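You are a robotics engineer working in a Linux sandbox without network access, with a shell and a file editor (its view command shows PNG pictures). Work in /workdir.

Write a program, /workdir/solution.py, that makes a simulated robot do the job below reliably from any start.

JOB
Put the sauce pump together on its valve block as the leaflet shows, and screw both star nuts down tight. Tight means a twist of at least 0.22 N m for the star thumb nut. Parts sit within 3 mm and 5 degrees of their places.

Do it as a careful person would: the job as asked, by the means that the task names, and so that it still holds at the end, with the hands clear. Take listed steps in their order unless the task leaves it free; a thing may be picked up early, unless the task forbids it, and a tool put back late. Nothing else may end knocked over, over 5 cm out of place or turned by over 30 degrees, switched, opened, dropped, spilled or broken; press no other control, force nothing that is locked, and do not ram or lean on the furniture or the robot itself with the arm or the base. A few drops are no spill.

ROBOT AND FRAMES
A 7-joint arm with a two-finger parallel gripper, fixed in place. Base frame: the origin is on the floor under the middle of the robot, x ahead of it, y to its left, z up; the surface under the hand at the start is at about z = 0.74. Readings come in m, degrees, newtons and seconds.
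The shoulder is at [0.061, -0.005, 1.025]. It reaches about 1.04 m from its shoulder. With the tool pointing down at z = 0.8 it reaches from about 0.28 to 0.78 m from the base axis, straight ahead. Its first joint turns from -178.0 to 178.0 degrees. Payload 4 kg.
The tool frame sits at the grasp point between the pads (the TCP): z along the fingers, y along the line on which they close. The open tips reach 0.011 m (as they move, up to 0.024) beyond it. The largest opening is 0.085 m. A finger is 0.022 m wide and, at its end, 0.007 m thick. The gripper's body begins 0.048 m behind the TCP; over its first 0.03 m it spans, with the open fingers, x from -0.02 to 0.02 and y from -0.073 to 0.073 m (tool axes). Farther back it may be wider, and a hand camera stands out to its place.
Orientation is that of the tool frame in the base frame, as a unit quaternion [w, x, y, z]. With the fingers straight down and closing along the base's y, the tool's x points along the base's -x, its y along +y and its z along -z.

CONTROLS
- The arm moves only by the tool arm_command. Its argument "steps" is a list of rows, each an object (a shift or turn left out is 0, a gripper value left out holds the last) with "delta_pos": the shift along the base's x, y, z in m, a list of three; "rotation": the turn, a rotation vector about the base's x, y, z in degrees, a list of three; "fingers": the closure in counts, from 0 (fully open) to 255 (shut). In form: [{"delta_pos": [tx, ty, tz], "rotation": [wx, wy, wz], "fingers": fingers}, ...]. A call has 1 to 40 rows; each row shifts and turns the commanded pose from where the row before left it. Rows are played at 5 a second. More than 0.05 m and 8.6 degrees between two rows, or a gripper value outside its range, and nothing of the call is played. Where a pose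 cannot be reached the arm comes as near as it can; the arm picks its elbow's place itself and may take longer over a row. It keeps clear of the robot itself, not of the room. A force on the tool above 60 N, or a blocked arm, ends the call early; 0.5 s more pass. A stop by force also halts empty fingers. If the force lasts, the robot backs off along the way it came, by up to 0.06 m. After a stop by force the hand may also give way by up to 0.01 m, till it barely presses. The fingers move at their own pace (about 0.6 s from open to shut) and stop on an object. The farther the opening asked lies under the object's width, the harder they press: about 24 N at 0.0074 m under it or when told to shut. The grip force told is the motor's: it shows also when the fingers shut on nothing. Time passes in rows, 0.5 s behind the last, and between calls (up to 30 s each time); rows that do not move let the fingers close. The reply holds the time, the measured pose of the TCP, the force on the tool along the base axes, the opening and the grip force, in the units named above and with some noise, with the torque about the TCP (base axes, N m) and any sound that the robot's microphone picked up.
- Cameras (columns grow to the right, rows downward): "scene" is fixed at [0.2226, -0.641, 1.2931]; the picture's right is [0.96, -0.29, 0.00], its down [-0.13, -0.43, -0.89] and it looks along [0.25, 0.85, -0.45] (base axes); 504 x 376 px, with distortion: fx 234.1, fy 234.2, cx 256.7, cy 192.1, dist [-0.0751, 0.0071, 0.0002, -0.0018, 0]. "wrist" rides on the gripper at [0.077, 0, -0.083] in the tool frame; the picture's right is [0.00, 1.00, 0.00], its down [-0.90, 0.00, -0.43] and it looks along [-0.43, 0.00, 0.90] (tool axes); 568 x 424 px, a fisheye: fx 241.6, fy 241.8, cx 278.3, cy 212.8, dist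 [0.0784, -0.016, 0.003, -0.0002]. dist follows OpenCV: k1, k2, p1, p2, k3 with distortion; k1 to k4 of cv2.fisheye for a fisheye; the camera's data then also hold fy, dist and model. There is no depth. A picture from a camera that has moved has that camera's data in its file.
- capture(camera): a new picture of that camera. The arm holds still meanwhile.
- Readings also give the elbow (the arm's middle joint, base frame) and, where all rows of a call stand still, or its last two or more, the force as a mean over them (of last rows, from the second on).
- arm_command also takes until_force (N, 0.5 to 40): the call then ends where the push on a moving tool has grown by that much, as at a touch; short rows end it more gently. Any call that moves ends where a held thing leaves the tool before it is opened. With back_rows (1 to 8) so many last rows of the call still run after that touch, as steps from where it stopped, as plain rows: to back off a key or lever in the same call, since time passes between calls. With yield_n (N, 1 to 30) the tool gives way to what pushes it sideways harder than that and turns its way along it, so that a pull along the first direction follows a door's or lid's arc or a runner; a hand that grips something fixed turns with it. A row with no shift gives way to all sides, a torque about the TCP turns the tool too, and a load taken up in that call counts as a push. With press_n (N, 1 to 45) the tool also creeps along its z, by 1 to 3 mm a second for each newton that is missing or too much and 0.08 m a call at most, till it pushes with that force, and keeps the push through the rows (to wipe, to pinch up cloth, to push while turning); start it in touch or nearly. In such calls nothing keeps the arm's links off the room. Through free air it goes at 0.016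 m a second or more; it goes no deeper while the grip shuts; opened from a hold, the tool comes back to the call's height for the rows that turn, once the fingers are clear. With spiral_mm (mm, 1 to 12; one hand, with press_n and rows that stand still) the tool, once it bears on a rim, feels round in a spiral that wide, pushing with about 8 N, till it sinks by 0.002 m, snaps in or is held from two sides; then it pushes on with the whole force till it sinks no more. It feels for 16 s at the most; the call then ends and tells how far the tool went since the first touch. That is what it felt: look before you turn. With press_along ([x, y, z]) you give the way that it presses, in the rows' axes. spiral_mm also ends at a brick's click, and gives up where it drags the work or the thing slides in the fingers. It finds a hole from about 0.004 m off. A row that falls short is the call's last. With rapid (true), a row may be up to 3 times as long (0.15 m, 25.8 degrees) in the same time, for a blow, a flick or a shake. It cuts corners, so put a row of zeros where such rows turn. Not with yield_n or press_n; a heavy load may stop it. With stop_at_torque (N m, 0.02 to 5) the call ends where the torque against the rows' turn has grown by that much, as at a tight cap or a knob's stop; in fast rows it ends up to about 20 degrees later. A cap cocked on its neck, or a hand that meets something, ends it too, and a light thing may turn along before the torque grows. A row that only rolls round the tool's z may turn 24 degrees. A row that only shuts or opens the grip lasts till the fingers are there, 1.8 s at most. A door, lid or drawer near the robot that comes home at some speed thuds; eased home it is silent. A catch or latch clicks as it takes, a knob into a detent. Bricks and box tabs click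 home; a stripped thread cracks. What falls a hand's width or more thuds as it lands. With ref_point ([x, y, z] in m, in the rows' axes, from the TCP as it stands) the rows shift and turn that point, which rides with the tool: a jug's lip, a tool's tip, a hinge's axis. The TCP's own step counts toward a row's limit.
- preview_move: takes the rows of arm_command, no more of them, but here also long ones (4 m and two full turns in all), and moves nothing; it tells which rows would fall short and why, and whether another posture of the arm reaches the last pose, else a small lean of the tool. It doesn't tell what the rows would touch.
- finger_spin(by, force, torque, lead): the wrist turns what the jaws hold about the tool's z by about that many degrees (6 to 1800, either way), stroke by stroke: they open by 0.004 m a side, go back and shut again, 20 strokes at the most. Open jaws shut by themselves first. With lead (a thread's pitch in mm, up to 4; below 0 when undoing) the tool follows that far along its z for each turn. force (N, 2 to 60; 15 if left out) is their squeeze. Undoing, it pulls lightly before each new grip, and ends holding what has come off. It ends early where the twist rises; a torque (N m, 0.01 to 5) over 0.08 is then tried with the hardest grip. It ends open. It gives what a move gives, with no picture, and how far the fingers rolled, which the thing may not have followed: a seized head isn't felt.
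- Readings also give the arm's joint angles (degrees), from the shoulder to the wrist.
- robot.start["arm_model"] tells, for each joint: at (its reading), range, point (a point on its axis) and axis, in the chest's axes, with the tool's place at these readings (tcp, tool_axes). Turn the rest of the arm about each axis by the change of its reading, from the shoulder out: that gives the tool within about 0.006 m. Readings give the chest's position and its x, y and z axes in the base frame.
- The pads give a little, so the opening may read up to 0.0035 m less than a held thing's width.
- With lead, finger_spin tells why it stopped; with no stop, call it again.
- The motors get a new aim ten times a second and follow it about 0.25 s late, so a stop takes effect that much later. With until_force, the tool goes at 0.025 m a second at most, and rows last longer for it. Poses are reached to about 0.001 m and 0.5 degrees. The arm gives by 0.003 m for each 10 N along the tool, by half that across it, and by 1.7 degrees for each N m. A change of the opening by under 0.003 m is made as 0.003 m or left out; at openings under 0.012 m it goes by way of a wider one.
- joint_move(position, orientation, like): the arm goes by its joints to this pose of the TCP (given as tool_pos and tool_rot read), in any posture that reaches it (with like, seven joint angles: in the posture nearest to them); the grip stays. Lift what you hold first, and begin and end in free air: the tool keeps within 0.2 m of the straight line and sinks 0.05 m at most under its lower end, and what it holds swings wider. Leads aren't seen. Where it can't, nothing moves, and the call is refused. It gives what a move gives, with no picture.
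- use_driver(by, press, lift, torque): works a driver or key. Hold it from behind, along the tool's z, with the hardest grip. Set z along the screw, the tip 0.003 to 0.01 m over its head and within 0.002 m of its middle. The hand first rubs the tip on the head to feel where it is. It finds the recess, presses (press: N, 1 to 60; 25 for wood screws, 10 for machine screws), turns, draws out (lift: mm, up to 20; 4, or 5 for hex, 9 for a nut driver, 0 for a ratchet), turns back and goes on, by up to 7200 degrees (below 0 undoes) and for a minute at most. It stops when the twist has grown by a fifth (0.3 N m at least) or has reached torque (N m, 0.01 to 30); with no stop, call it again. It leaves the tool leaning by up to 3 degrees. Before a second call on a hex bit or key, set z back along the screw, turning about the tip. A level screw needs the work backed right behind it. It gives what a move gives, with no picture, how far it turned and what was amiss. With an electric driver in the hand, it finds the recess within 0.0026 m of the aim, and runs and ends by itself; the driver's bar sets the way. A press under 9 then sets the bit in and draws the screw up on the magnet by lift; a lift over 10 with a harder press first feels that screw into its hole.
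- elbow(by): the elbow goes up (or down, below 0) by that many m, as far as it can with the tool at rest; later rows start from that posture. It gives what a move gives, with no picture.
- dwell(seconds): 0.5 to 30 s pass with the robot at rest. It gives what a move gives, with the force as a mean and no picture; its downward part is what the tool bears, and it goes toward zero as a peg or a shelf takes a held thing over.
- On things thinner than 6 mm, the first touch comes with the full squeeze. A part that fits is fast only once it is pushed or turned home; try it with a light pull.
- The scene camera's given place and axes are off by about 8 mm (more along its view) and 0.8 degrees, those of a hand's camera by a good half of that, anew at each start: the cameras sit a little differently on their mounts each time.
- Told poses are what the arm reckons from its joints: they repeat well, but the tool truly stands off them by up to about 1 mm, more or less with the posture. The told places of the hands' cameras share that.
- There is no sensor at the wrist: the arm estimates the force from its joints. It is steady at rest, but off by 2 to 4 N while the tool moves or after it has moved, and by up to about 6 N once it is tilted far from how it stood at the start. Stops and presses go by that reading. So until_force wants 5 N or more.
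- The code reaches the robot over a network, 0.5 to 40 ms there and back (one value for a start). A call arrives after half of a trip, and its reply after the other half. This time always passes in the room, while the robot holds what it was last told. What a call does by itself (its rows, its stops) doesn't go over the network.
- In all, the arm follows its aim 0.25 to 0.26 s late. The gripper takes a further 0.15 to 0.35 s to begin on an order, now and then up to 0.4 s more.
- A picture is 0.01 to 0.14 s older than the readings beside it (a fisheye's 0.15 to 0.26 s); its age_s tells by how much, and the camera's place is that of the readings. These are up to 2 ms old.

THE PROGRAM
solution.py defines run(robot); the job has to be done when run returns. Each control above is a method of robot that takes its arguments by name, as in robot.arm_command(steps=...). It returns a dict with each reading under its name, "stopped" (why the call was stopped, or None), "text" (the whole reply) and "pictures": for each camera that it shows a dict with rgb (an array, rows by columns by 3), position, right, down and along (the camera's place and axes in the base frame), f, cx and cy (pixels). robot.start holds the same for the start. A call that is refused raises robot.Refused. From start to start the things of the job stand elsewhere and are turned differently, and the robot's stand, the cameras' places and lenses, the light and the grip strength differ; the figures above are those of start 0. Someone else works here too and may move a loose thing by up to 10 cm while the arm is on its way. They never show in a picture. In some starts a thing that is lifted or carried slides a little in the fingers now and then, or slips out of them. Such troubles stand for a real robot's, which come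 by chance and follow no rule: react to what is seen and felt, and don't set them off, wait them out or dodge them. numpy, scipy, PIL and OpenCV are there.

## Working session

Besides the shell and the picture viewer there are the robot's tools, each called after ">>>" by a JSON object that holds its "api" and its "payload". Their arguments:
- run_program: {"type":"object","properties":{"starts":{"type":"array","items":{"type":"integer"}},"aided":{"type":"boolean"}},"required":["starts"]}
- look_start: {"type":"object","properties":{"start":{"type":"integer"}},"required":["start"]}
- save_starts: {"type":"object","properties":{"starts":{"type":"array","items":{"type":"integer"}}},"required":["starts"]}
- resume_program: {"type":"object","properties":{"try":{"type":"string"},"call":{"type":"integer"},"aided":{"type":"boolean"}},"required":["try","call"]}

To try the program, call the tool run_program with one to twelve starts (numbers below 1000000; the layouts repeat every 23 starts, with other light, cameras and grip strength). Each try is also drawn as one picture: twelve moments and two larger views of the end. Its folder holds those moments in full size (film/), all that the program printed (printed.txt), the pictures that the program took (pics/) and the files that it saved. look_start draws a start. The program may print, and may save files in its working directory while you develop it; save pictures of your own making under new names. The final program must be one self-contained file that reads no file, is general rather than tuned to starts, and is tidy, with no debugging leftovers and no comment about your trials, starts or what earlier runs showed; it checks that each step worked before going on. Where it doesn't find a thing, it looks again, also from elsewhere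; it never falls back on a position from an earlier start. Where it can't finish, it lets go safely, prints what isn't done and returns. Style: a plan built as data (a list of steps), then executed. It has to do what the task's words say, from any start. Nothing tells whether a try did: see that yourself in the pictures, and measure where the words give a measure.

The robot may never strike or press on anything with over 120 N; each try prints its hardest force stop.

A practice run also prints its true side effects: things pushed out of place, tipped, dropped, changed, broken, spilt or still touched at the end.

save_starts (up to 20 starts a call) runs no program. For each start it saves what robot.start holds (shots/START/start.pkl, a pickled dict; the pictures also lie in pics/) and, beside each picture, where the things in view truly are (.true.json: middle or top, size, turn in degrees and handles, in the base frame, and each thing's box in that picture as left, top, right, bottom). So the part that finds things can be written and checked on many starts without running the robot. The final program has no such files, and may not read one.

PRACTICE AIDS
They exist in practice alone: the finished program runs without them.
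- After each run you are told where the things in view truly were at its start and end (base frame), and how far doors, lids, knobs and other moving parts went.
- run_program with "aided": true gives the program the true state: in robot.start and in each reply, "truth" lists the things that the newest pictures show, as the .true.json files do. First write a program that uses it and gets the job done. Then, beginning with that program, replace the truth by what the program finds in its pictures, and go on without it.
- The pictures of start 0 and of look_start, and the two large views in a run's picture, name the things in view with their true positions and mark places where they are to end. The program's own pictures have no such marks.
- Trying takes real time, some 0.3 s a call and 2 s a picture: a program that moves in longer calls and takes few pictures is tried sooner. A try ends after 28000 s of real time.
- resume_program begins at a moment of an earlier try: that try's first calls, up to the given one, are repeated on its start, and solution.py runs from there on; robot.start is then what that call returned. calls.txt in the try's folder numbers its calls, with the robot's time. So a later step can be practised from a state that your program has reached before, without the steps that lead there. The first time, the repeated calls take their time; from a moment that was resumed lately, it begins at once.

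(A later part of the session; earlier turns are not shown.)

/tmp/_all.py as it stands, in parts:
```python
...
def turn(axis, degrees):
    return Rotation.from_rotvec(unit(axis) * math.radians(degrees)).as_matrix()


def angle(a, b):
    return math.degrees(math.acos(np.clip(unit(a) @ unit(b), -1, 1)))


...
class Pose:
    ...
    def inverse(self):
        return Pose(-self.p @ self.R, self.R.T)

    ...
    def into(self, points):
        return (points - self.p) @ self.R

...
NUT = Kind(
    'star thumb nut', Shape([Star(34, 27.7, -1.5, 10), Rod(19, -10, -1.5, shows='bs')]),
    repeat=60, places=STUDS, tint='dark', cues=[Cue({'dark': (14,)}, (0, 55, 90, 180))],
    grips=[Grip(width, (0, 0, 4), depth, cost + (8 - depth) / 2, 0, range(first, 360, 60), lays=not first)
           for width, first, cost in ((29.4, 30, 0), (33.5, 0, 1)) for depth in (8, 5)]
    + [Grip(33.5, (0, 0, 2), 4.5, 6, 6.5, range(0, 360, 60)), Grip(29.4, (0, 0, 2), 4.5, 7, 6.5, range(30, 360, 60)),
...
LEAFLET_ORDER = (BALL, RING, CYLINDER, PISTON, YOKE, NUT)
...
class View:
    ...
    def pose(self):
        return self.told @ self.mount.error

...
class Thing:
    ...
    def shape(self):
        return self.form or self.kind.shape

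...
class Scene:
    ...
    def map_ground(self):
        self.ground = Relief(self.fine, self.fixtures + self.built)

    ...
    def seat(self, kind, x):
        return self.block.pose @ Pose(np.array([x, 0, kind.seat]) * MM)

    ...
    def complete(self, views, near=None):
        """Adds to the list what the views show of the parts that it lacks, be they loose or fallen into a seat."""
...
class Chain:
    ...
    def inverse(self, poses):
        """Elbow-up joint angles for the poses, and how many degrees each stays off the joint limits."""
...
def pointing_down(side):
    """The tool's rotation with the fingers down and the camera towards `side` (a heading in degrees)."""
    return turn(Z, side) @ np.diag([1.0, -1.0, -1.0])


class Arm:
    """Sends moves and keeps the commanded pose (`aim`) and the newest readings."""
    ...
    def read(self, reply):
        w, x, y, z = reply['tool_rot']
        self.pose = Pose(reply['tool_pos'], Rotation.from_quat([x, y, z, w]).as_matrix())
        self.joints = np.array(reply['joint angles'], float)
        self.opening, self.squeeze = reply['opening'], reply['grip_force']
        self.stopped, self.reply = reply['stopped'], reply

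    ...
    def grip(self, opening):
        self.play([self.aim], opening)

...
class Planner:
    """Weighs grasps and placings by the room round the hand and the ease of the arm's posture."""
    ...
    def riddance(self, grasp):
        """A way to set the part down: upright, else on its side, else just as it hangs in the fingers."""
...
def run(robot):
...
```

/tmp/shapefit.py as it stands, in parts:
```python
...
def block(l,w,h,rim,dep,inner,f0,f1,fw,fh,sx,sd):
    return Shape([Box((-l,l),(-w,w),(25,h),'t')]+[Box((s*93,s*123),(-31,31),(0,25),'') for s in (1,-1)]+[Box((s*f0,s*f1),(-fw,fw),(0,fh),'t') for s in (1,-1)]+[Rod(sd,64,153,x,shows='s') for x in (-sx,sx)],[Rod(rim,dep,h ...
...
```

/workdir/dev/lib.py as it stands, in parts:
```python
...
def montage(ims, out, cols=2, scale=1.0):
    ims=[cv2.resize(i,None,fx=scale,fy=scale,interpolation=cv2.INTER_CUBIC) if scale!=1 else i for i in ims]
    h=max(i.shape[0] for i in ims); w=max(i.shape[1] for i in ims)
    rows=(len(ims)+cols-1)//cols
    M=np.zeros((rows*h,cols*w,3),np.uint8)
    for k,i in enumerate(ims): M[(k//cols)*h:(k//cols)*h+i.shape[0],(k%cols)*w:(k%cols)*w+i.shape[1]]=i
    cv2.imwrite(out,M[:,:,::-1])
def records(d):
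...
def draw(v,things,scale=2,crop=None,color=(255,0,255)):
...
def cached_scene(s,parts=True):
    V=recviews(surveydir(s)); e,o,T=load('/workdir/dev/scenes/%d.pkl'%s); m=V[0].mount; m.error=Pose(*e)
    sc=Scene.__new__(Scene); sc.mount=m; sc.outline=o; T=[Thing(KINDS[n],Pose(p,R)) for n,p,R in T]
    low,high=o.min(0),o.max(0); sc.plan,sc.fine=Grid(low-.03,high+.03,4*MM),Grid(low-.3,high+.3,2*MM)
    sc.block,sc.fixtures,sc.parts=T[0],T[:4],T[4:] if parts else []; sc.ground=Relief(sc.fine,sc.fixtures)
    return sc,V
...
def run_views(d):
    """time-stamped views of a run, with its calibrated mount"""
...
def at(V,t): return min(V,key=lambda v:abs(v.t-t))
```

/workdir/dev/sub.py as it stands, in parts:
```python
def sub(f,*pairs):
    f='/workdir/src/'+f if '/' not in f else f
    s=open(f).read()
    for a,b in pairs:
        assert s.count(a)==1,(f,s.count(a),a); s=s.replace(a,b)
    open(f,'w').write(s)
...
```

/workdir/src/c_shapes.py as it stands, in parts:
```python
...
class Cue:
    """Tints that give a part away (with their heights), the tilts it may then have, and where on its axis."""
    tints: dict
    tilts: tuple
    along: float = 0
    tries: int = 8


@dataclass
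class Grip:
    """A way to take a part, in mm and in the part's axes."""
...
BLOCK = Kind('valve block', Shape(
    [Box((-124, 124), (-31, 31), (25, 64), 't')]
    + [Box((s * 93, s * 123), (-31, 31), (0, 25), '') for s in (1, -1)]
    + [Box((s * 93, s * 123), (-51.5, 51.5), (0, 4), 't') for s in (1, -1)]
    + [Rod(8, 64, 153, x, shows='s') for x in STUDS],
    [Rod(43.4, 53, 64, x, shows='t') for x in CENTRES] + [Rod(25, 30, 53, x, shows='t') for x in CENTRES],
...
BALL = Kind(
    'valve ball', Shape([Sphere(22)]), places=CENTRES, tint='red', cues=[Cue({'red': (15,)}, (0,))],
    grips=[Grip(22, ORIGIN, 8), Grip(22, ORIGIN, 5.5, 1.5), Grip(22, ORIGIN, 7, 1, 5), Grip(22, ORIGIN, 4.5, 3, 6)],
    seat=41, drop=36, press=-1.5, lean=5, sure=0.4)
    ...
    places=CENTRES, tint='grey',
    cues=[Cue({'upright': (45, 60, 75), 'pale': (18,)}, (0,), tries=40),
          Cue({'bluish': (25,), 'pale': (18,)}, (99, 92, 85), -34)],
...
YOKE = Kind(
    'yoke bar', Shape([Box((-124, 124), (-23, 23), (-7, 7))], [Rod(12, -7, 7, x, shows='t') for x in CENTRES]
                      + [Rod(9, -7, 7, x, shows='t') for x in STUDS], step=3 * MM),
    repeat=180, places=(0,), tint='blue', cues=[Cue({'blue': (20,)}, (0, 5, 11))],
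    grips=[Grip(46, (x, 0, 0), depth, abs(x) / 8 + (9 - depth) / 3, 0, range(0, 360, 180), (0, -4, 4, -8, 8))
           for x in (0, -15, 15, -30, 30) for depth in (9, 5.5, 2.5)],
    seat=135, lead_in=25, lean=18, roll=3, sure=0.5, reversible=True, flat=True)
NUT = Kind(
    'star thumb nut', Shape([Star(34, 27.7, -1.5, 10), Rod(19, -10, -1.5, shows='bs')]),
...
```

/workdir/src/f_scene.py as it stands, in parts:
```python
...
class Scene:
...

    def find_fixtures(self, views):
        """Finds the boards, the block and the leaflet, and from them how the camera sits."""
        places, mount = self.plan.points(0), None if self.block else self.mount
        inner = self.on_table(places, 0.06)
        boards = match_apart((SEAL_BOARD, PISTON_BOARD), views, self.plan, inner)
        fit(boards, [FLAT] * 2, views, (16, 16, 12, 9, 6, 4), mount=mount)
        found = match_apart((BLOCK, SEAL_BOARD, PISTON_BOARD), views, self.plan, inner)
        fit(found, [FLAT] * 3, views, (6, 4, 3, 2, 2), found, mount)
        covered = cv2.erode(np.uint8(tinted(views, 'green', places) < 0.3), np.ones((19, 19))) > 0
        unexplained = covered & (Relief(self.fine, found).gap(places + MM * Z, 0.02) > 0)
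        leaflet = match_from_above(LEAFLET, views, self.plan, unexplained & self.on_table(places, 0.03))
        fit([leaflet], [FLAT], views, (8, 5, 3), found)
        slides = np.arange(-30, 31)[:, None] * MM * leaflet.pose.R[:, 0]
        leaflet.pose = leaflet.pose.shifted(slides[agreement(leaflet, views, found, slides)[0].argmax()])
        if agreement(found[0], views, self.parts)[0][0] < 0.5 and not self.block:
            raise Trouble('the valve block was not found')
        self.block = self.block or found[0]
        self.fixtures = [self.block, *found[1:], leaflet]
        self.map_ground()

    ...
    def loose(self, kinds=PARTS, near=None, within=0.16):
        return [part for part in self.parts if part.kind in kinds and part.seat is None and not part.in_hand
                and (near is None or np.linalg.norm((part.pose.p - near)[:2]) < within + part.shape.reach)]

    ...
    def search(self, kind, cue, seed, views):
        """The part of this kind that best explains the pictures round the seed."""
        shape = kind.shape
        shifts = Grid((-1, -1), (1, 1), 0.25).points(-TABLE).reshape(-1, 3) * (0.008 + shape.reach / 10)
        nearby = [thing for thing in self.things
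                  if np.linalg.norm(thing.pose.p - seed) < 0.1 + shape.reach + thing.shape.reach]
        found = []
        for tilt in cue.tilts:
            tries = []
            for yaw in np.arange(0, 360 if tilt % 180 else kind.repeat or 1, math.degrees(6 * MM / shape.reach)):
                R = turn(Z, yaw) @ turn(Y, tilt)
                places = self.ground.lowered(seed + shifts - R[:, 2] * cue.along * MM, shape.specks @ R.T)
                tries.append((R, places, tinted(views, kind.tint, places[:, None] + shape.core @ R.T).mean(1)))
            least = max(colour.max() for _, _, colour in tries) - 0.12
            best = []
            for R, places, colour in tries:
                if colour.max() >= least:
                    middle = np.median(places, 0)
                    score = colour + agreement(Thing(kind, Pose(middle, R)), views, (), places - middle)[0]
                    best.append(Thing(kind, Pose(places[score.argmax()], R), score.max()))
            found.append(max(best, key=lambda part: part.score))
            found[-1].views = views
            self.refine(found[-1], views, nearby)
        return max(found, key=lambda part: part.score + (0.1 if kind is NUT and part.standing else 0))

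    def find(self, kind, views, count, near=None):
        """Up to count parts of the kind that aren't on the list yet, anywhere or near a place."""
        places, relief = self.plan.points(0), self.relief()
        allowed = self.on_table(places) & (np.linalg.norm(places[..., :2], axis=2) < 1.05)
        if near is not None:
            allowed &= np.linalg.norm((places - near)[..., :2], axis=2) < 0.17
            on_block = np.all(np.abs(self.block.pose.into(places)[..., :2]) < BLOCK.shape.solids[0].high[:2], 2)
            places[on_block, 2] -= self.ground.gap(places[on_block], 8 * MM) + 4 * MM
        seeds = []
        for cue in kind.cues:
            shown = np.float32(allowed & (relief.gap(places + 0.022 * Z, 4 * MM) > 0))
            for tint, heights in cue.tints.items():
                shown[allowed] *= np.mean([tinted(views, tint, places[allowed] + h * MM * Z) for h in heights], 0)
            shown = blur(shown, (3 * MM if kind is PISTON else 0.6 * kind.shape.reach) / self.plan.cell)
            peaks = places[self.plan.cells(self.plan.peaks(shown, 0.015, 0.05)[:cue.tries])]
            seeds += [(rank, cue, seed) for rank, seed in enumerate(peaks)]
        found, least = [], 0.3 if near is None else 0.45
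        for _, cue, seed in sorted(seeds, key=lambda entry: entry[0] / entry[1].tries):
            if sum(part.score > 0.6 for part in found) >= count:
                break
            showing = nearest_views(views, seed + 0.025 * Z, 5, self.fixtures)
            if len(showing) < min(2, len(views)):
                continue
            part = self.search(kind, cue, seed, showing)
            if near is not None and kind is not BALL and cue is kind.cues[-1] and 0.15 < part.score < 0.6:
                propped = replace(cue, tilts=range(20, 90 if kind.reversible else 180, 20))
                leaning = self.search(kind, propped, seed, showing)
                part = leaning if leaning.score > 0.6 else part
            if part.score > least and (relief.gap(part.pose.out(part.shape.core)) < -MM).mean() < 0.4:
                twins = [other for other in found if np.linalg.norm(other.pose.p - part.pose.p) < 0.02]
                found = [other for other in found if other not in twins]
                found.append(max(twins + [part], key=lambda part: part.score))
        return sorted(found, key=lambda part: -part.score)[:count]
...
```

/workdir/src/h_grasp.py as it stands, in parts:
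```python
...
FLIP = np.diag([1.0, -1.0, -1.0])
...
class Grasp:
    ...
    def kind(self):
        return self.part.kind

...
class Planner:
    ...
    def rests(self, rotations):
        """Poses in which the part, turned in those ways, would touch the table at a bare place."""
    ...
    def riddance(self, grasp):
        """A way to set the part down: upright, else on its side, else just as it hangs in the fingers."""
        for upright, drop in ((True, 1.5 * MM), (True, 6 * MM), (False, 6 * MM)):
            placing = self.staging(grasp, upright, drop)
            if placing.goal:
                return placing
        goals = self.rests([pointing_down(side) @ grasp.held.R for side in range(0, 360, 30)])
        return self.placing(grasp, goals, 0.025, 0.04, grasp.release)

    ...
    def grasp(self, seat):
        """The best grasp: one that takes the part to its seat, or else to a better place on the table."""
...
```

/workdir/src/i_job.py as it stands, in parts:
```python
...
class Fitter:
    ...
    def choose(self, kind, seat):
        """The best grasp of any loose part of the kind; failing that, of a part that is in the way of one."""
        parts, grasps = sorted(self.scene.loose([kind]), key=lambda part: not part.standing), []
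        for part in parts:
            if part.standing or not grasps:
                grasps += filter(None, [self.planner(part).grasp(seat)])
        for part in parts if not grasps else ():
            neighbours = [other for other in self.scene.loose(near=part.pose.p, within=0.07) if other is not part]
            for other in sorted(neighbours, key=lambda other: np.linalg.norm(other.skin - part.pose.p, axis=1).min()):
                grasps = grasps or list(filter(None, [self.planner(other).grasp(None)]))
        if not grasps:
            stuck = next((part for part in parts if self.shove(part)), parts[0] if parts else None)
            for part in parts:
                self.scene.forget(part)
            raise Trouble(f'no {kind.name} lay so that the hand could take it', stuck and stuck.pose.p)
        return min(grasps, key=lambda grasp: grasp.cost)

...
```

```bash
cd /workdir && cat dev/mkres.py; echo ----; cat dev/t_ydrag.py; echo ----; cat dev/stress.py; echo ---; cat dev/build.sh; echo; awk '$1>560 && $1<760' runs/042_start113/log.txt | cut -c1-200 | head -50
```

```text
# mkres.py RUNDIR TESTFILE : solution.py that knows the block and the mount of that run and runs test(f) from TESTFILE
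exec(open('/workdir/dev/lib.py').read())
d=sys.argv[1]; st=dict(records(d)[0][2]); st.pop('truth',None)
st['pictures']={'wrist':{k:v for k,v in st['pictures']['wrist'].items() if k!='rgb'}}
l=[l for l in open(d+'/log.txt') if ' after ' in l][0]; n=[float(x) for x in re.findall(r'-?\d+\.?\d*',l)]
s=int(d.split('start')[1]); e,o,T=load('/workdir/dev/scenes/%d.pkl'%(23+s%23))
def plain(x):
    if isinstance(x,np.ndarray): return x.tolist()
    if isinstance(x,dict): return {k:plain(v) for k,v in x.items()}
    if isinstance(x,(list,tuple)): return [plain(v) for v in x]
    if isinstance(x,np.generic): return x.item()
    return x
code='''
STATE=%r
def run(robot):
    np.set_printoptions(suppress=True, precision=4, linewidth=200)
    st,n,o,T=STATE
    class R0: start=st
    f=Fitter(R0); f.arm.robot=robot
    f.arm.aim=f.arm.pose; f.arm.call('dwell',seconds=0.5); f.arm.aim=f.arm.pose
    f.arm.mount.error=Pose().nudged(np.r_[np.array(n[1:4])*MM,np.radians(n[4:7])])
    K={k.name:k for k in (BLOCK,SEAL_BOARD,PISTON_BOARD,LEAFLET)+PARTS}
    sc=Scene.__new__(Scene); sc.mount=f.arm.mount; o=np.float32(o); sc.outline=o; T=[Thing(K[k],Pose(p,R),0.6) for k,p,R in T]
    T[0].pose=Pose(np.array(n[7:10])*MM,turn(Z,n[10]))
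    low,high=o.min(0),o.max(0); sc.plan,sc.fine=Grid(low-.03,high+.03,4*MM),Grid(low-.3,high+.3,2*MM)
    sc.block,sc.fixtures,sc.parts=T[0],T[:4],T[4:]; sc.map_ground(); f.scene=sc
    test(f)
'''%(plain((st,n,o,T)),)
open('/workdir/solution.py','w').write(_src+code+open(sys.argv[2]).read())
----
def note(*w):
    if w[0].split()[0] in ("round","shove","grasp","aside","survey","stop"): print("%6.1f"%NOW[0].reply["time_s"],*w)
def test(f):
    sc,arm=f.scene,f.arm
    sc.parts=[Thing(k,sc.seat(k,x),0.7,seat=x) for k in LEAFLET_ORDER[:4] for x in k.places]+[p for p in sc.parts if p.kind is NUT]; sc.map_ground()
    if TIGHTER:
        c=np.array([0.450,0.158,0.747]); R=turn(Y,-15)@pointing_down(180)
        top=Pose(c+0.011*Z-tip_depth(0)*R[:,2],R)
        f.travel(top.shifted(0.05*Z),0); f.lower(top,4*MM)
        f.move([arm.aim]*2+between(arm.aim,arm.aim.shifted(0.018*X),3*MM),press_n=4,press_along=[0,0,-1]); arm.aim=arm.pose
        f.rise(TABLE+0.2)
    f.recover(None)
    print(carry_out(f,Step('yoke',Fitter.fit_part,(YOKE,0))))
TIGHTER=False
----


# ---- practice only: drops parts at random, to exercise the recovery
_F = []; _init = Fitter.__init__
def _new_init(s, robot): _init(s, robot); _F.append(s)
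Fitter.__init__ = _new_init
_rng = np.random.default_rng(); _plain = _Recorder.__getattr__; _dropped = []
def _getattr(s, name):
    call = _plain(s, name)
    def dropping(**kw):
        f = _F[0] if _F else None
        if name != 'arm_command' or not f or not f.grasp or len(kw) > 1 or any('fingers' in r for r in kw['steps']): return call(**kw)
        rows, kind = kw['steps'], f.grasp.kind
        across = np.hypot(*np.sum([r['delta_pos'] for r in rows], 0)[:2]) > 0.05
        odds = ODDS[kind.name.split()[-1]] * (1 if across else 0.08) / (1 + _dropped.count(kind))
        if _rng.random() > odds: return call(**kw)
        k = int(_rng.integers(len(rows))); rows = [dict(r) for r in rows[:k + 5]]
        rows[k]['fingers'] = f.arm.counts(f.grasp.release + 0.004); _dropped.append(kind)
        call(steps=rows[:38] + [{'delta_pos': [0, 0, 0]}] * 2)
        rep = dict(call(steps=[{'fingers': f.arm.counts(f.grasp.width - kind.squeeze * MM)}]))
        print('%6.1f DROP' % rep['time_s'], kind.name, mm(f.scene.block.pose.into(np.array(rep['tool_pos']))))
        rep['stopped'] = 'the held thing left the tool'
        return rep
    return dropping
_Recorder.__getattr__ = _getattr
ODDS = dict(ball=0.15, ring=0.3, cylinder=0.1, piston=0.7, bar=0.5, nut=0.8)
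---
#!/bin/bash
cd /workdir; cat src/*.py "$@" dev/wrap.py > solution.py; python3 -m pyflakes solution.py 2>/dev/null | head; python3 -c "import ast;ast.parse(open('solution.py').read())"

 562.2    sighting 0.59 137 0.5 -0.4 -0.1/-0.0 0.2 -0.0 | TRUE -0.3 0.3 0.4 tilt 0 (0)
 562.2 grasp piston [542.2 -71.5 784.5] tilt 0 cost 1.9 slant 8 grip 0 open 28
 569.9    watch piston True 0.81 (0.77) 0.2 0.3 -0.0/0.0 0.0 -0.0 | TRUE -0.4 0.2 -0.5 tilt 0 (0)
 569.9 grasp piston [542.4 -71.2 784.5] tilt 0 cost 0.8 slant 8 grip 0 open 28
 572.0    watch piston True 0.78 (0.77) 0.3 0.3 0.0/-0.0 -0.0 -0.0 | TRUE -0.6 -0.1 -0.5 tilt 0 (0)
 577.7    closed 9.7 21.5 off 0.7 0.8 -0.6/0.2 0.2 -0.1 |
 577.7    taken 0.80 0.5 -0.2 -0.6/0.6 -0.8 -0.2 | TRUE 0.5 0.5 -0.6 tilt 0 (1)
 579.6    hold 0.82 0.0 0.0 -0.2/0.0 0.2 0.0 | 0.84 -0.4 0.0 -0.8/-0.0 1.3 0.0 | A TRUE 0.7 -0.2 -0.3 tilt 0 (1)
 579.6 seat piston cost 1.5 drop 0.7
 582.4    hold 0.83 -0.0 0.0 0.0/-0.1 0.0 0.0 | 0.83 -0.1 0.0 0.1/-0.1 0.1 0.0 | A TRUE 0.9 -0.1 -0.4 tilt 0 (0)
 582.4    block -0.2 0.1 -0.0/0.1 0.1 0.0 | 0.80 978
 582.4    mate [-0.1  0.3 -9.5]
 590.5    left 0.1 -0.1 -0.9/-0.1 0.4 -0.2 | [1.2, -0.1, 1.6] [0.18, 0.08, -0.01]
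 592.9    sighting 0.59 132 -0.2 1.0 0.1/0.0 0.3 -0.0 | TRUE -1.3 0.3 -0.6 tilt 0 (0)
 592.9 grasp yoke bar [ 622.6 -409.7  763.6] tilt 4 cost 2.8 slant 4 grip 1 open 64
 597.2    watch yoke bar True 0.94 (0.93) -0.0 -0.2 -0.3/-0.0 -1.6 0.1 | TRUE -0.6 0.9 -0.4 tilt 4 (4)
 597.2 grasp yoke bar [ 622.6 -409.9  763.4] tilt 4 cost 1.9 slant 4 grip 1 open 64
 599.2    watch yoke bar True 0.96 (0.93) -0.0 0.1 -0.1/0.0 -0.7 0.0 | TRUE -0.6 0.9 -0.3 tilt 4 (4)
 604.6    closed 46.0 30.9 off 0.0 0.4 -0.7/0.1 0.4 -0.3 |
 604.6    taken 0.96 0.0 0.1 -0.6/-0.3 0.2 -0.2 | TRUE -0.4 0.5 0.1 tilt 4 (4)
 606.5    hold 0.94 0.1 -0.0 0.1/0.5 0.1 0.0 | 0.94 0.1 -0.0 0.0/0.5 0.0 0.0 | A TRUE -0.1 -0.3 -0.3 tilt 4 (4)
 606.5 seat yoke bar cost 0.9 drop 0.1
 612.8 DROP yoke bar [  3.6  79.9 190.7]
 612.8    stop lag 0.0 the held thing left the tool [-0.1, -0.9, 1.6]
 630.5    sighting 0.00 2959 -0.0 0.3 -0.1/-0.2 0.0 -0.4 | TRUE -84.3 -1.7 -112.1 tilt 90 (0)
 630.5    caught 0.00 -1.5 1.2 11.6/-0.3 -11.8 0.4 | TRUE -82.7 -2.9 -123.7 tilt 90 (12)
 630.5 round [515.4 -26.7 930.8] nut 0.56 tilt 57 lacking 1
 656.7    sighting 0.00 3224 -0.5 0.2 -0.1/-0.3 -0.1 0.2 | TRUE -84.3 -1.7 -112.1 tilt 90 (0)
 656.7    caught 0.00 -2.8 2.2 -0.9/16.0 4.8 -0.7 | TRUE -81.5 -3.9 -111.3 tilt 90 (17)
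 656.7 round [595.3 -30.4 740.1] bar 0.45 tilt 3 lacking 0
 679.8    sighting 0.00 2822 0.2 0.3 -0.4/-0.1 -0.2 -0.6 | TRUE -84.3 -1.7 -112.1 tilt 90 (0)
 679.8    caught 0.00 3.2 -4.0 8.7/0.0 -7.2 -0.0 | TRUE -87.5 2.3 -120.8 tilt 90 (7)
 679.8 round [513.5 -38.9 748. ] nut 0.56 tilt 57 lacking 1
 701.5    sighting 0.00 3251 -0.4 0.2 -0.2/-0.2 -0.1 0.1 | TRUE -84.3 -1.7 -112.1 tilt 90 (0)
 701.5    caught 0.00 3.3 4.7 -0.8/-5.8 5.2 0.4 | TRUE -87.6 -6.4 -111.3 tilt 90 (8)
 701.5 round [595.3 -30.4 740.1]  lacking 1
 739.6 survey bar 0.32 nut 0.67 nut 0.55
```

```bash
cd /workdir && cat src/e_fit.py; cat dev/lib.py | head -120
```

```text
# ---------------------------------------------------------------- fitting shapes to pictures

@dataclass(eq=False)
class Thing:
    kind: Kind
    pose: Pose
    score: float = 0.0
    views: tuple = ()
    seat: float = None       # mm along the block, once it is built in
    in_hand: bool = False
    form: Squashed = None

    @property
    def shape(self):
        return self.form or self.kind.shape

    @property
    def skin(self):
        return self.pose.out(self.shape.skin)

    @property
    def standing(self):
        return self.kind is BALL or abs(self.pose.axis[2]) > 0.9

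    def hides(self, point, eye):
        return self.shape.hides(self.pose.into(point[None]), self.pose.into(eye))[0]


def visible_edges(thing, view, others=()):
    """The thing's edge points that this view shows: places, pixels, image normals and lengths in pixels."""
    eye = view.pose.p
    own, tangents = thing.shape.outline(thing.pose.into(eye))
    points = thing.pose.out(own)
    pixels = view.project(points)
    keep = np.flatnonzero(view.frames(pixels))
    keep = keep[~thing.shape.hides(own[keep], thing.pose.into(eye))]
    doubtful = view.sample(view.clear, pixels[keep]) < 0.99
    if doubtful.any():
        keep = np.delete(keep, np.flatnonzero(doubtful)[view.behind_hand(points[keep[doubtful]])])
    sight = unit(thing.pose.p - eye)
    for other in others:
        aside = np.linalg.norm(np.cross(other.pose.p - eye, sight))
        if other is not thing and len(keep) and aside < other.shape.reach + thing.shape.reach:
            keep = keep[~other.shape.hides(other.pose.into(points[keep]), other.pose.into(eye))]
    along = view.project(points[keep] + 1e-4 * tangents[keep] @ thing.pose.R.T) - pixels[keep]
    lengths = np.linalg.norm(along, axis=1) * 1e4 * thing.shape.step
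    return points[keep], pixels[keep], unit(along)[:, ::-1] * [1, -1], lengths


def find_edges(view, pixels, normals, reach):
    """For each edge point, the offset along its normal to the best step in the picture, and that step's size."""
    offsets = np.arange(-round(2 * reach) - 2, round(2 * reach) + 3) / 2
    line = pixels[:, None] + offsets[:, None] * normals[:, None]
    side = (normals[:, ::-1] * [1, -1])[:, None]
    profile = sum(view.sample(view.smooth, line + k * side) for k in (-1, 0, 1)) / 3
    step = np.sqrt(((profile[:, 2:] - profile[:, :-2])**2).mean(2))
    left, middle, right = step[:, :-2], step[:, 1:-1], step[:, 2:]
    offsets = offsets[2:-2]
    merit = np.where((middle >= left) & (middle > right), middle, 0) * np.exp(-0.7 * (offsets / reach)**2)
    rows, best = np.arange(len(pixels)), merit.argmax(1)
    left, middle, right = left[rows, best], middle[rows, best], right[rows, best]
    fraction = np.clip((left - right) / np.minimum(left - 2 * middle + right, -1e-6) / 2, -0.5, 0.5)
    return offsets[best] + fraction / 2, np.where(merit[rows, best] > 0, middle, 0)


def nearest_views(views, point, count, others=()):
    """The views that show the point largest, hidden neither by the hand nor by the other things."""
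    showing = [view for view in views if view.sample(view.clear, view.project(point[None]))[0] > 0.5
               and not any(other.hides(point, view.pose.p) for other in others)]
    return sorted(showing, key=lambda view: -view.scale(point))[:count]


def agreement(thing, views, others=(), shifts=np.zeros((1, 3))):
    """How well the pictures' edges follow the thing's outline (-1 to 1) for each shift, and how much was seen."""
    total, weight = np.zeros(len(shifts)), 10.0
    for view in views:
        points, pixels, normals, lengths = visible_edges(thing, view, others)
        if len(points):
            moved = pixels + np.tensordot(shifts, view.slopes(points), 1)
            field = view.sample(view.field(view.scale(thing.pose.p)), moved)
            total += (field * doubled(normals)).sum(2) @ lengths
            weight += lengths.sum()
    return total / weight, weight


def latitude(shift, degrees, frame=np.eye(3)):
    """The information matrix of a pose known to so many mm and degrees along the frame's axes."""
    axes = np.kron(np.eye(2), frame)
    return axes @ np.diag(np.r_[np.multiply(shift, MM), np.radians(degrees)]**-2.0) @ axes.T


FLAT = latitude((30, 30, 0.05), (0.02, 0.02, 20))
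LOOSE = latitude((15, 15, 3), (6, 6, 20))


def fit(things, priors, views, reaches, others=(), mount=None):
    """Moves the things (and the camera's mount, if given) until their outlines lie on the pictures' edges."""
    starts = [thing.pose for thing in things]
    size = 6 + 6 * len(things)
    for reach in reaches:
        matrix, vector = np.zeros((size, size)), np.zeros(size)
        known = [(latitude((4, 4, 8), (0.5, 0.5, 0.5)), mount.error.twist_from(Pose())) if mount
                 else (1e14 * np.eye(6), np.zeros(6))]
        known += [(prior, thing.pose.twist_from(start)) for prior, thing, start in zip(priors, things, starts)]
        for k, (prior, away) in enumerate(known):
            matrix[6 * k:6 * k + 6, 6 * k:6 * k + 6] += prior
            vector[6 * k:6 * k + 6] -= prior @ away
        for (k, thing), view in itertools.product(enumerate(things, 1), views):
            points, pixels, normals, lengths = visible_edges(thing, view, others)
            if len(points) < 6:
                continue
            span = np.clip(reach * np.median(view.scale(points)), 1.5, 12)
            offsets, steps = find_edges(view, pixels, normals, span)
            weights = 4 * ramp(steps, 0, 10)**2 * ramp(lengths, 0, 3) / (1 + (offsets / (0.3 * span))**2)
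            slope = (view.slopes(points) * normals).sum(2).T
            rows = np.hstack([-slope @ view.told.R, -np.cross(points - view.pose.p, slope) @ view.told.R,
                              slope, np.cross(points - thing.pose.p, slope)])
            where = np.r_[0:6, 6 * k:6 * k + 6]
            matrix[np.ix_(where, where)] += rows.T @ (rows * weights[:, None])
            vector[where] += rows.T @ (weights * offsets)
        change = np.linalg.solve(matrix, vector).reshape(-1, 6)
        if mount:
            mount.error = mount.error.nudged(change[0])
        for thing, twist in zip(things, change[1:]):
            thing.pose = thing.pose.nudged(twist)


class Grid:
    """Square cells over a stretch of the table's plane."""

    def __init__(self, low, high, cell):
        self.low, self.cell = np.array(low[:2]), cell
        self.shape = tuple(np.ceil((np.array(high[:2]) - self.low) / cell).astype(int)[::-1] + 1)

    def points(self, height):
        rows, columns = np.indices(self.shape)
        return np.dstack([self.low[0] + columns * self.cell, self.low[1] + rows * self.cell,
                          np.full(self.shape, TABLE + height)])

    def cells(self, points):
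        index = np.rint((points[..., :2] - self.low) / self.cell).astype(int)
        return np.clip(index[..., 1], 0, self.shape[0] - 1), np.clip(index[..., 0], 0, self.shape[1] - 1)

    def peaks(self, values, apart, least):
        """Places of the local maxima, highest first."""
        size = 2 * round(apart / self.cell) + 1
        tops = (values >= cv2.dilate(values, np.ones((size, size)))) & (values > least)
        return self.points(0)[tops][np.argsort(-values[tops])]


def match_from_above(kind, views, grid, allowed):
    """The likeliest place of a big upright thing, from its level edges laid over top views of the table."""
    points, tangents = kind.shape.outline(9 * Z)
    keep = (np.abs(tangents[:, 2]) < 0.01) & ~kind.shape.hides(points, 9 * Z)
    points, tangents = points[keep], tangents[keep]
    levels = np.round(points[:, 2] / 0.012).astype(int)
    padded = Grid(grid.low, grid.low + grid.cell * (np.array(grid.shape[::-1]) + 40), grid.cell)
    size = [fft.next_fast_len(n) for n in padded.shape]
    spectra = {}
    for level in set(levels):
        plane = grid.points(points[levels == level, 2].mean())
        total, weight = 0, 0.03
        for view in views:
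            pixels = view.project(plane)
            share = cv2.erode(view.sample(view.clear, pixels), None) * view.scale(plane)**3
            total = total + share[..., None] * edge_field(view.sample(blur(view.smooth, 0.8), pixels), 6.0)
            weight = weight + share
        field = blur((total / weight[..., None]).astype(np.float32), 0.7)
        spectra[level] = fft.fft2(field[..., 0] + 1j * field[..., 1], size)
    found = []
    for yaw in np.arange(0, kind.repeat, 3):
        cells = np.rint(points @ turn(Z, yaw).T / grid.cell).astype(int)
        turned = -doubled(tangents @ turn(Z, yaw).T) @ [1, 1j]
        product = 0
        for level, spectrum in spectra.items():
            stamp = np.zeros(size, np.complex64)
            np.add.at(stamp, (cells[levels == level, 1], cells[levels == level, 0]), turned[levels == level])
            product = product + spectrum * fft.fft2(stamp).conj()
        score = fft.ifft2(product).real[:grid.shape[0], :grid.shape[1]] * allowed / len(points)
        best = np.unravel_index(score.argmax(), score.shape)
        place = grid.low + grid.cell * np.array(best[::-1])
        found.append(Thing(kind, Pose([*place, TABLE], turn(Z, yaw)), score[best]))
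    return max(found, key=lambda thing: thing.score)


def match_apart(kinds, views, grid, allowed):
    """The likeliest places of several big things, no two of which can stand in one place."""
    found = {kind: match_from_above(kind, views, grid, allowed) for kind in kinds}
    for pair in itertools.combinations(kinds, 2):
        a, b = (found[kind].pose.p for kind in pair)
        if np.linalg.norm(a - b) < 0.13:
            elsewhere = allowed & (np.linalg.norm(grid.points(0) - (a + b) / 2, axis=2) > 0.15)
            second = max((match_from_above(kind, views, grid, elsewhere) for kind in pair),
                         key=lambda thing: thing.score - found[thing.kind].score)
            found[second.kind] = second
    return list(found.values())


import glob, pickle, sys, os, time, json
_src = ''.join(open(f).read() for f in sorted(glob.glob('/workdir/src/*.py')))
open('/tmp/_all.py','w').write(_src)
exec(compile(_src, '/tmp/_all.py', 'exec'))
np.set_printoptions(suppress=True, precision=4, linewidth=200)
def load(f): return pickle.load(open(f, 'rb'))
def montage(ims, out, cols=2, scale=1.0):
    ims=[cv2.resize(i,None,fx=scale,fy=scale,interpolation=cv2.INTER_CUBIC) if scale!=1 else i for i in ims]
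    h=max(i.shape[0] for i in ims); w=max(i.shape[1] for i in ims)
    rows=(len(ims)+cols-1)//cols
    M=np.zeros((rows*h,cols*w,3),np.uint8)
    for k,i in enumerate(ims): M[(k//cols)*h:(k//cols)*h+i.shape[0],(k%cols)*w:(k%cols)*w+i.shape[1]]=i
    cv2.imwrite(out,M[:,:,::-1])
def records(d):
    out=[]
    with open(d+'/rec.pkl','rb') as f:
        while True:
            try: r=pickle.load(f)
            except Exception: break
            for p in (r[2].get('pictures') or {}).values():
                if p['rgb'].ndim<3: p['rgb']=cv2.imdecode(p['rgb'],cv2.IMREAD_UNCHANGED)
            out.append(r)
    return out
def rpose(rep):
    w,x,y,z=rep['tool_rot']; return Pose(rep['tool_pos'],Rotation.from_quat([x,y,z,w]).as_matrix())
def recviews(d,mount=None):
    V=[]
    for name,kw,rep in records(d):
        mount=mount or Mount(rpose(rep).inverse()@told_pose(rep['pictures']['wrist']))
        if 'tool_rot' in rep: last=rep
        if rep.get('pictures') and 'wrist' in rep['pictures']:
            v=View(rep['pictures']['wrist'],mount,rpose(last),last['opening']); v.truth=rep.get('truth'); V.append(v)
    return V
def surveydir(s): return glob.glob('/workdir/runs/00[789]_start%d'%s)[0]
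def alltruth(V):
    T={}
    for v in V:
        for t in v.truth or []: T[(t['name'],tuple(t['centre']))]=t
    return list(T.values())
def draw(v,things,scale=2,crop=None,color=(255,0,255)):
    im=cv2.resize(v.rgb,None,fx=scale,fy=scale,interpolation=cv2.INTER_CUBIC)
    for t in things:
        for p in visible_edges(t,v,things)[1]: cv2.circle(im,tuple(np.round(((p+.5)*scale-.5)*8).astype(int)),6,color,-1,cv2.LINE_AA,3)
    if crop is not None:
        c=v.project(np.array(crop[0],float)); r=crop[1]
        x,y=[int(np.clip(c[k]-r[k],0,v.size[k]-2*r[k])*scale) for k in (0,1)]
        im=im[y:y+int(2*r[1]*scale),x:x+int(2*r[0]*scale)]
    return im
KINDS={k.name:k for k in (BLOCK,SEAL_BOARD,PISTON_BOARD,LEAFLET)+PARTS}
def cached_scene(s,parts=True):
    V=recviews(surveydir(s)); e,o,T=load('/workdir/dev/scenes/%d.pkl'%s); m=V[0].mount; m.error=Pose(*e)
    sc=Scene.__new__(Scene); sc.mount=m; sc.outline=o; T=[Thing(KINDS[n],Pose(p,R)) for n,p,R in T]
    low,high=o.min(0),o.max(0); sc.plan,sc.fine=Grid(low-.03,high+.03,4*MM),Grid(low-.3,high+.3,2*MM)
    sc.block,sc.fixtures,sc.parts=T[0],T[:4],T[4:] if parts else []; sc.ground=Relief(sc.fine,sc.fixtures)
    return sc,V
import re
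def run_views(d):
    """time-stamped views of a run, with its calibrated mount"""
    V=[];mount=None
    for name,kw,rep in records(d):
        mount=mount or Mount(rpose(rep).inverse()@told_pose(rep['pictures']['wrist']))
        if 'tool_rot' in rep: last=rep
        if name=='capture':
            v=View(rep['pictures']['wrist'],mount,rpose(last),last['opening']); v.t=last['time_s']; v.truth=rep.get('truth'); v.opening=last['opening']; V.append(v)
    l=[l for l in open(d+'/log.txt') if ' after ' in l][0]; n=[float(x) for x in re.findall(r'-?\d+\.?\d*',l)]
    mount.error=Pose().nudged(np.r_[np.array(n[1:4])*MM,np.radians(n[4:7])])
    for v in V: v.block=Pose(np.array(n[7:10])*MM,turn(Z,n[10]))
    return V
def at(V,t): return min(V,key=lambda v:abs(v.t-t))
```

```bash
cd /workdir && cat > /tmp/v.py <<'E'
exec(open('/workdir/dev/lib.py').read())
ims=[]
for d,ts in (('runs/042_start113',(620,630,656)),):
    V=run_views(d)
    for t in ts:
        v=at(V,t); ims.append(v.rgb); print(v.t,[ (x['centre'],x.get('tilt'),x.get('turn')) for x in v.truth if 'yoke' in x['name']])
import subprocess
print(subprocess.run("grep -n 'DROP yoke' runs/042_start112/log.txt runs/042_start117/log.txt; grep -n -i yoke runs/042_start117/log.txt | tail -5",shell=True,capture_output=True,text=True).stdout)
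for d in ('runs/042_start112','runs/042_start117'):
    t0=[float(l.split()[0]) for l in open(d+'/log.txt') if 'DROP yoke' in l][-1]
    V=run_views(d)
    W=[v for v in V if v.t>t0][:3]
    for v in W: ims.append(v.rgb); print(v.t,[ (x['centre'],x.get('tilt'),x.get('turn')) for x in v.truth if 'yoke' in x['name']])
montage(ims,'view/a.png',3,0.8)
E
python3 /tmp/v.py
```

```text
622.0 [([0.511, -0.032, 0.763], 90, None)]
630.5 [([0.511, -0.032, 0.763], 90, None)]
656.7 [([0.511, -0.032, 0.763], 90, None)]
runs/042_start112/log.txt:213: 511.1 DROP yoke bar [-222.2 -135.2   55.4]
runs/042_start112/log.txt:225: 546.6 DROP yoke bar [-22.1  75.8 193. ]
runs/042_start117/log.txt:191: 442.9 DROP yoke bar [-215.7    6.   201.7]
runs/042_start117/log.txt:219: 547.2 DROP yoke bar [-14.3  53.8 201.1]
232:fit the yoke bar at 0 mm along the block: no yoke bar lay so that the hand could take it
235:fit the yoke bar at 0 mm along the block: no yoke bar lay so that the hand could take it
238:fit the yoke bar at 0 mm along the block: no yoke bar lay so that the hand could take it
241:fit the yoke bar at 0 mm along the block: no yoke bar lay so that the hand could take it
242:Not done: fit the yoke bar at 0 mm along the block; fit the star thumb nut at -108 mm along the block; fit the star thumb nut at 108 mm along the block; screw down the nut at 108 mm; screw down the nut at -108 mm; tighten the nut at -108 mm; tighten the nut at 108 mm; tighten the nut at -108 mm; tighten the nut at 108 mm

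555.5 [([0.508, 0.145, 0.763], 90, None)]
559.7 [([0.508, 0.145, 0.763], 90, None)]
563.8 [([0.508, 0.145, 0.763], 90, None)]
554.4 [([0.502, 0.119, 0.805], 96, None)]
558.4 [([0.502, 0.119, 0.805], 96, None)]
562.3 [([0.502, 0.119, 0.805], 96, None)]
```

View /workdir/view/a.png

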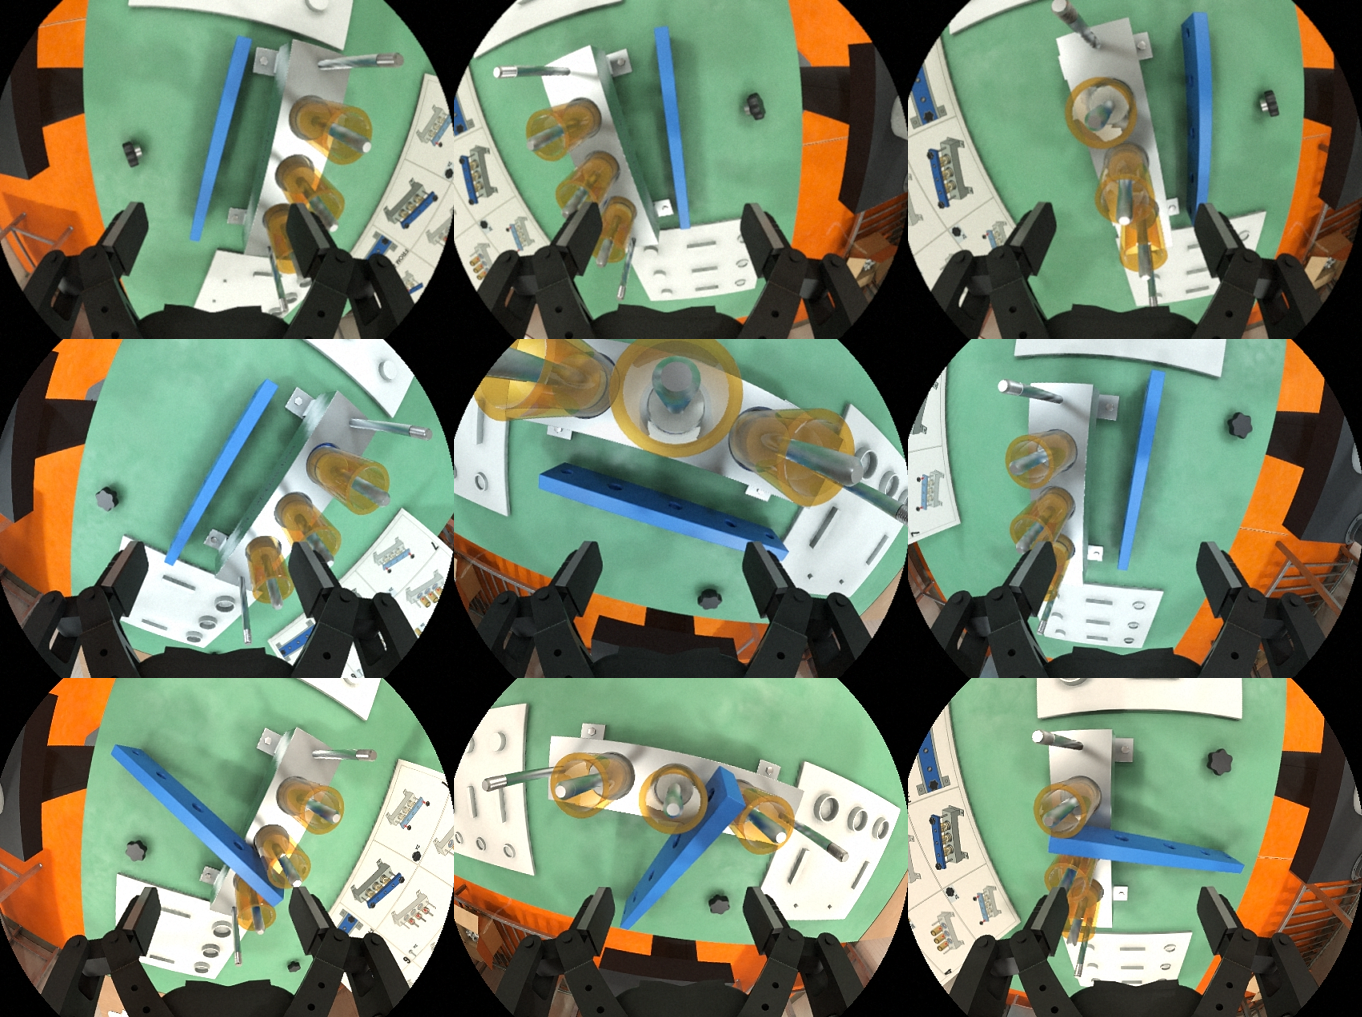

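```bash
cd /workdir && rm -rf /tmp/src_before_edge && cp -r src /tmp/src_before_edge && cat > /tmp/e.py <<'E'
import sys; sys.path.insert(0,'/workdir/dev')
from sub import sub
sub('/workdir/src/c_shapes.py',
 ("""    along: float = 0
    tries: int = 8
""","""    along: float = 0
    tries: int = 8
    roll: float = 0          # degrees about its own x, for a bar that stands on its edge
    props: bool = True       # whether it may also have come to lean on something
"""),
 ("cues=[Cue({'red': (15,)}, (0,))],","cues=[Cue({'red': (15,)}, (0,), props=False)],"),
 ("(0,), tries=40),","(0,), tries=40, props=False),"),
 ("""    repeat=180, places=(0,), tint='blue', cues=[Cue({'blue': (20,)}, (0, 5, 11))],
""","""    repeat=180, places=(0,), tint='blue',
    cues=[Cue({'blue': (20,)}, (0, 5, 11)), Cue({'blue': (40,)}, (0, 10), tries=3, roll=90)],
"""),
 ("""           for x in (0, -15, 15, -30, 30) for depth in (9, 5.5, 2.5)],
""","""           for x in (0, -15, 15, -30, 30) for depth in (9, 5.5, 2.5)]
    + [Grip(14, (x, 0, 0), -3, abs(x) / 8, spins=range(0, 360, 180), endwise=True) for x in (0, -25, 25)],
"""))
sub('/workdir/src/f_scene.py',
 ("R = turn(Z, yaw) @ turn(Y, tilt)\n","R = turn(Z, yaw) @ turn(Y, tilt) @ turn(X, cue.roll)\n"),
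 ("if near is not None and kind is not BALL and cue is kind.cues[-1] and 0.15 < part.score < 0.6:","if near is not None and cue.props and 0.15 < part.score < 0.6:"),
 ("""            on_block = np.all(np.abs(self.block.pose.into(places)[..., :2]) < BLOCK.shape.solids[0].high[:2], 2)
""","""            on_block = self.over_block(places)
"""),
 ("""    def find_fixtures(self, views):""","""    def over_block(self, points):
        return np.all(np.abs(self.block.pose.into(points)[..., :2]) < BLOCK.shape.solids[0].high[:2], -1)

    def find_fixtures(self, views):"""))
sub('/workdir/src/h_grasp.py',
 ("""        goals = self.rests([pointing_down(side) @ grasp.held.R for side in range(0, 360, 30)])
""","""        ways = [FLIP @ grasp.held.R]
        if grasp.kind is YOKE and grasp.grip.endwise:      # let go at a slant, it settles on its face
            ways = [turn(X, math.copysign(roll, -grasp.held.R[2, 1])) for roll in (45, 135)]
        goals = self.rests([turn(Z, yaw) @ R for yaw in range(0, 360, 30) for R in ways])
"""))
sub('/workdir/src/i_job.py',
 ("""        parts, grasps = sorted(self.scene.loose([kind]), key=lambda part: not part.standing), []
""","""        parts, grasps = sorted(self.scene.loose([kind]), key=lambda part: not part.standing), []
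        parts = [part for part in parts if self.scene.over_block(part.pose.p) and part.pose.p[2] > BLOCK_LEVEL] or parts
"""))
E
python3 /tmp/e.py; cat dev/sub.py; grep -n "BLOCK_TOP" src/*.py
```

```text
def sub(f,*pairs):
    f='/workdir/src/'+f if '/' not in f else f
    s=open(f).read()
    for a,b in pairs:
        assert s.count(a)==1,(f,s.count(a),a); s=s.replace(a,b)
    open(f,'w').write(s)
def between_(f,a,b,new):
    f='/workdir/src/'+f if '/' not in f else f
    s=open(f).read(); i=s.index(a); j=s.index(b,i) if b else len(s)
    open(f,'w').write(s[:i]+new+s[j:])
src/c_shapes.py:169:BLOCK_TOP = 64       # mm over the table
src/i_job.py:376:        tool = Pose([*ring.pose.p[:2], TABLE + BLOCK_TOP * MM + tip_depth(opening)],
```

```bash
cd /workdir && python3 - <<'E'
import sys; sys.path.insert(0,'/workdir/dev')
from sub import sub
sub('i_job.py',
("""        parts, grasps = sorted(self.scene.loose([kind]), key=lambda part: not part.standing), []
        parts = [part for part in parts if self.scene.over_block(part.pose.p) and part.pose.p[2] > BLOCK_LEVEL] or parts
""","""        parts, grasps = sorted(self.scene.loose([kind]), key=lambda part: not part.standing), []
        parts = [part for part in parts if self.scene.over_block(part.pose.p)] or parts      # these may cover a seat
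"""))
E
cat > /tmp/t.py <<'E'
exec(open('/workdir/dev/lib.py').read())
ims=[]
for d,t0 in (('runs/042_start113',612.8),('runs/042_start112',546.6),('runs/042_start117',547.2)):
    V=run_views(d); W=[v for v in V if v.t>t0][:3]
    s=int(d.split('start')[1]); sc,_=cached_scene(23+s%23); sc.mount=V[0].mount; sc.block.pose=V[0].block
    sc.parts=[Thing(k,sc.seat(k,x),0.7,seat=x) for k in LEAFLET_ORDER[:4] for x in k.places]+[p for p in sc.parts if p.kind is NUT]; sc.map_ground()
    t=time.time(); sc.complete(W,W[1].tool.p*[1,1,0]+[0,0,.9]); 
    Y_=sc.loose([YOKE]); print(d,time.time()-t,[(p.pose.p,round(p.score,2),angle(p.pose.axis,Z),angle(p.pose.R[:,0],Z)) for p in Y_])
    ims+=[draw(v,Y_,1) for v in W]
    class R0: start=records(d)[0][2]
    arm=Arm(R0); arm.mount=sc.mount
    for p in Y_:
        t=time.time(); g=Planner(arm,sc,p).grasp(sc.seat(YOKE,0))
        print('  grasp',g and (g.cost,g.tool.p,angle(g.tool.axis,-Z),g.opening,g.grip.point),time.time()-t)
        if g:
            p.in_hand=True; pl=Planner(arm,sc,p).riddance(g); print('  rid',pl.cost,pl.goal and (pl.goal.p,angle(pl.goal.axis,Z),pl.drop,angle((pl.goal@g.held.inverse()).axis,-Z)))
montage(ims,'view/a.png',3,0.8)
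E
python3 /tmp/t.py
```

```text
runs/042_start113 6.032802104949951 [(array([ 0.5115, -0.0328,  0.7637]), np.float64(0.89), 89.12821760597488, 89.8218742222395)]
  grasp (np.float64(105.4207488244038), array([ 0.5102, -0.0403,  0.7901]), 16.023112843482465, 0.024, (0, 0, 0)) 0.0737462043762207
  rid 0.5281103739808185 (array([ 0.452 , -0.146 ,  0.7612]), 45.0, 0, 47.13155047193578)
runs/042_start112 6.041455507278442 [(array([0.5081, 0.1449, 0.7633]), np.float64(0.91), 90.33928809783086, 90.06540044762048)]
  grasp (np.float64(106.8793312231129), array([0.5076, 0.1087, 0.7885]), 24.0022562177427, 0.032, (-25, 0, 0)) 0.05924248695373535
  rid 0.0055890979883332645 (array([0.472 , 0.17  , 0.7612]), 135.0, 0, 49.7859119581464)
runs/042_start117 5.526273012161255 [(array([0.4954, 0.1209, 0.8026]), np.float64(0.76), 84.73133265415082, 110.10642011667565)]
  grasp (np.float64(101.74924552931034), array([0.4947, 0.1185, 0.83  ]), 5.268667345849163, 0.04, (0, 0, 0)) 0.07682299613952637
  rid 0.2755967883472 (array([ 0.568 , -0.372 ,  0.7612]), 45.00000000000001, 0, 48.42236835466434)
```

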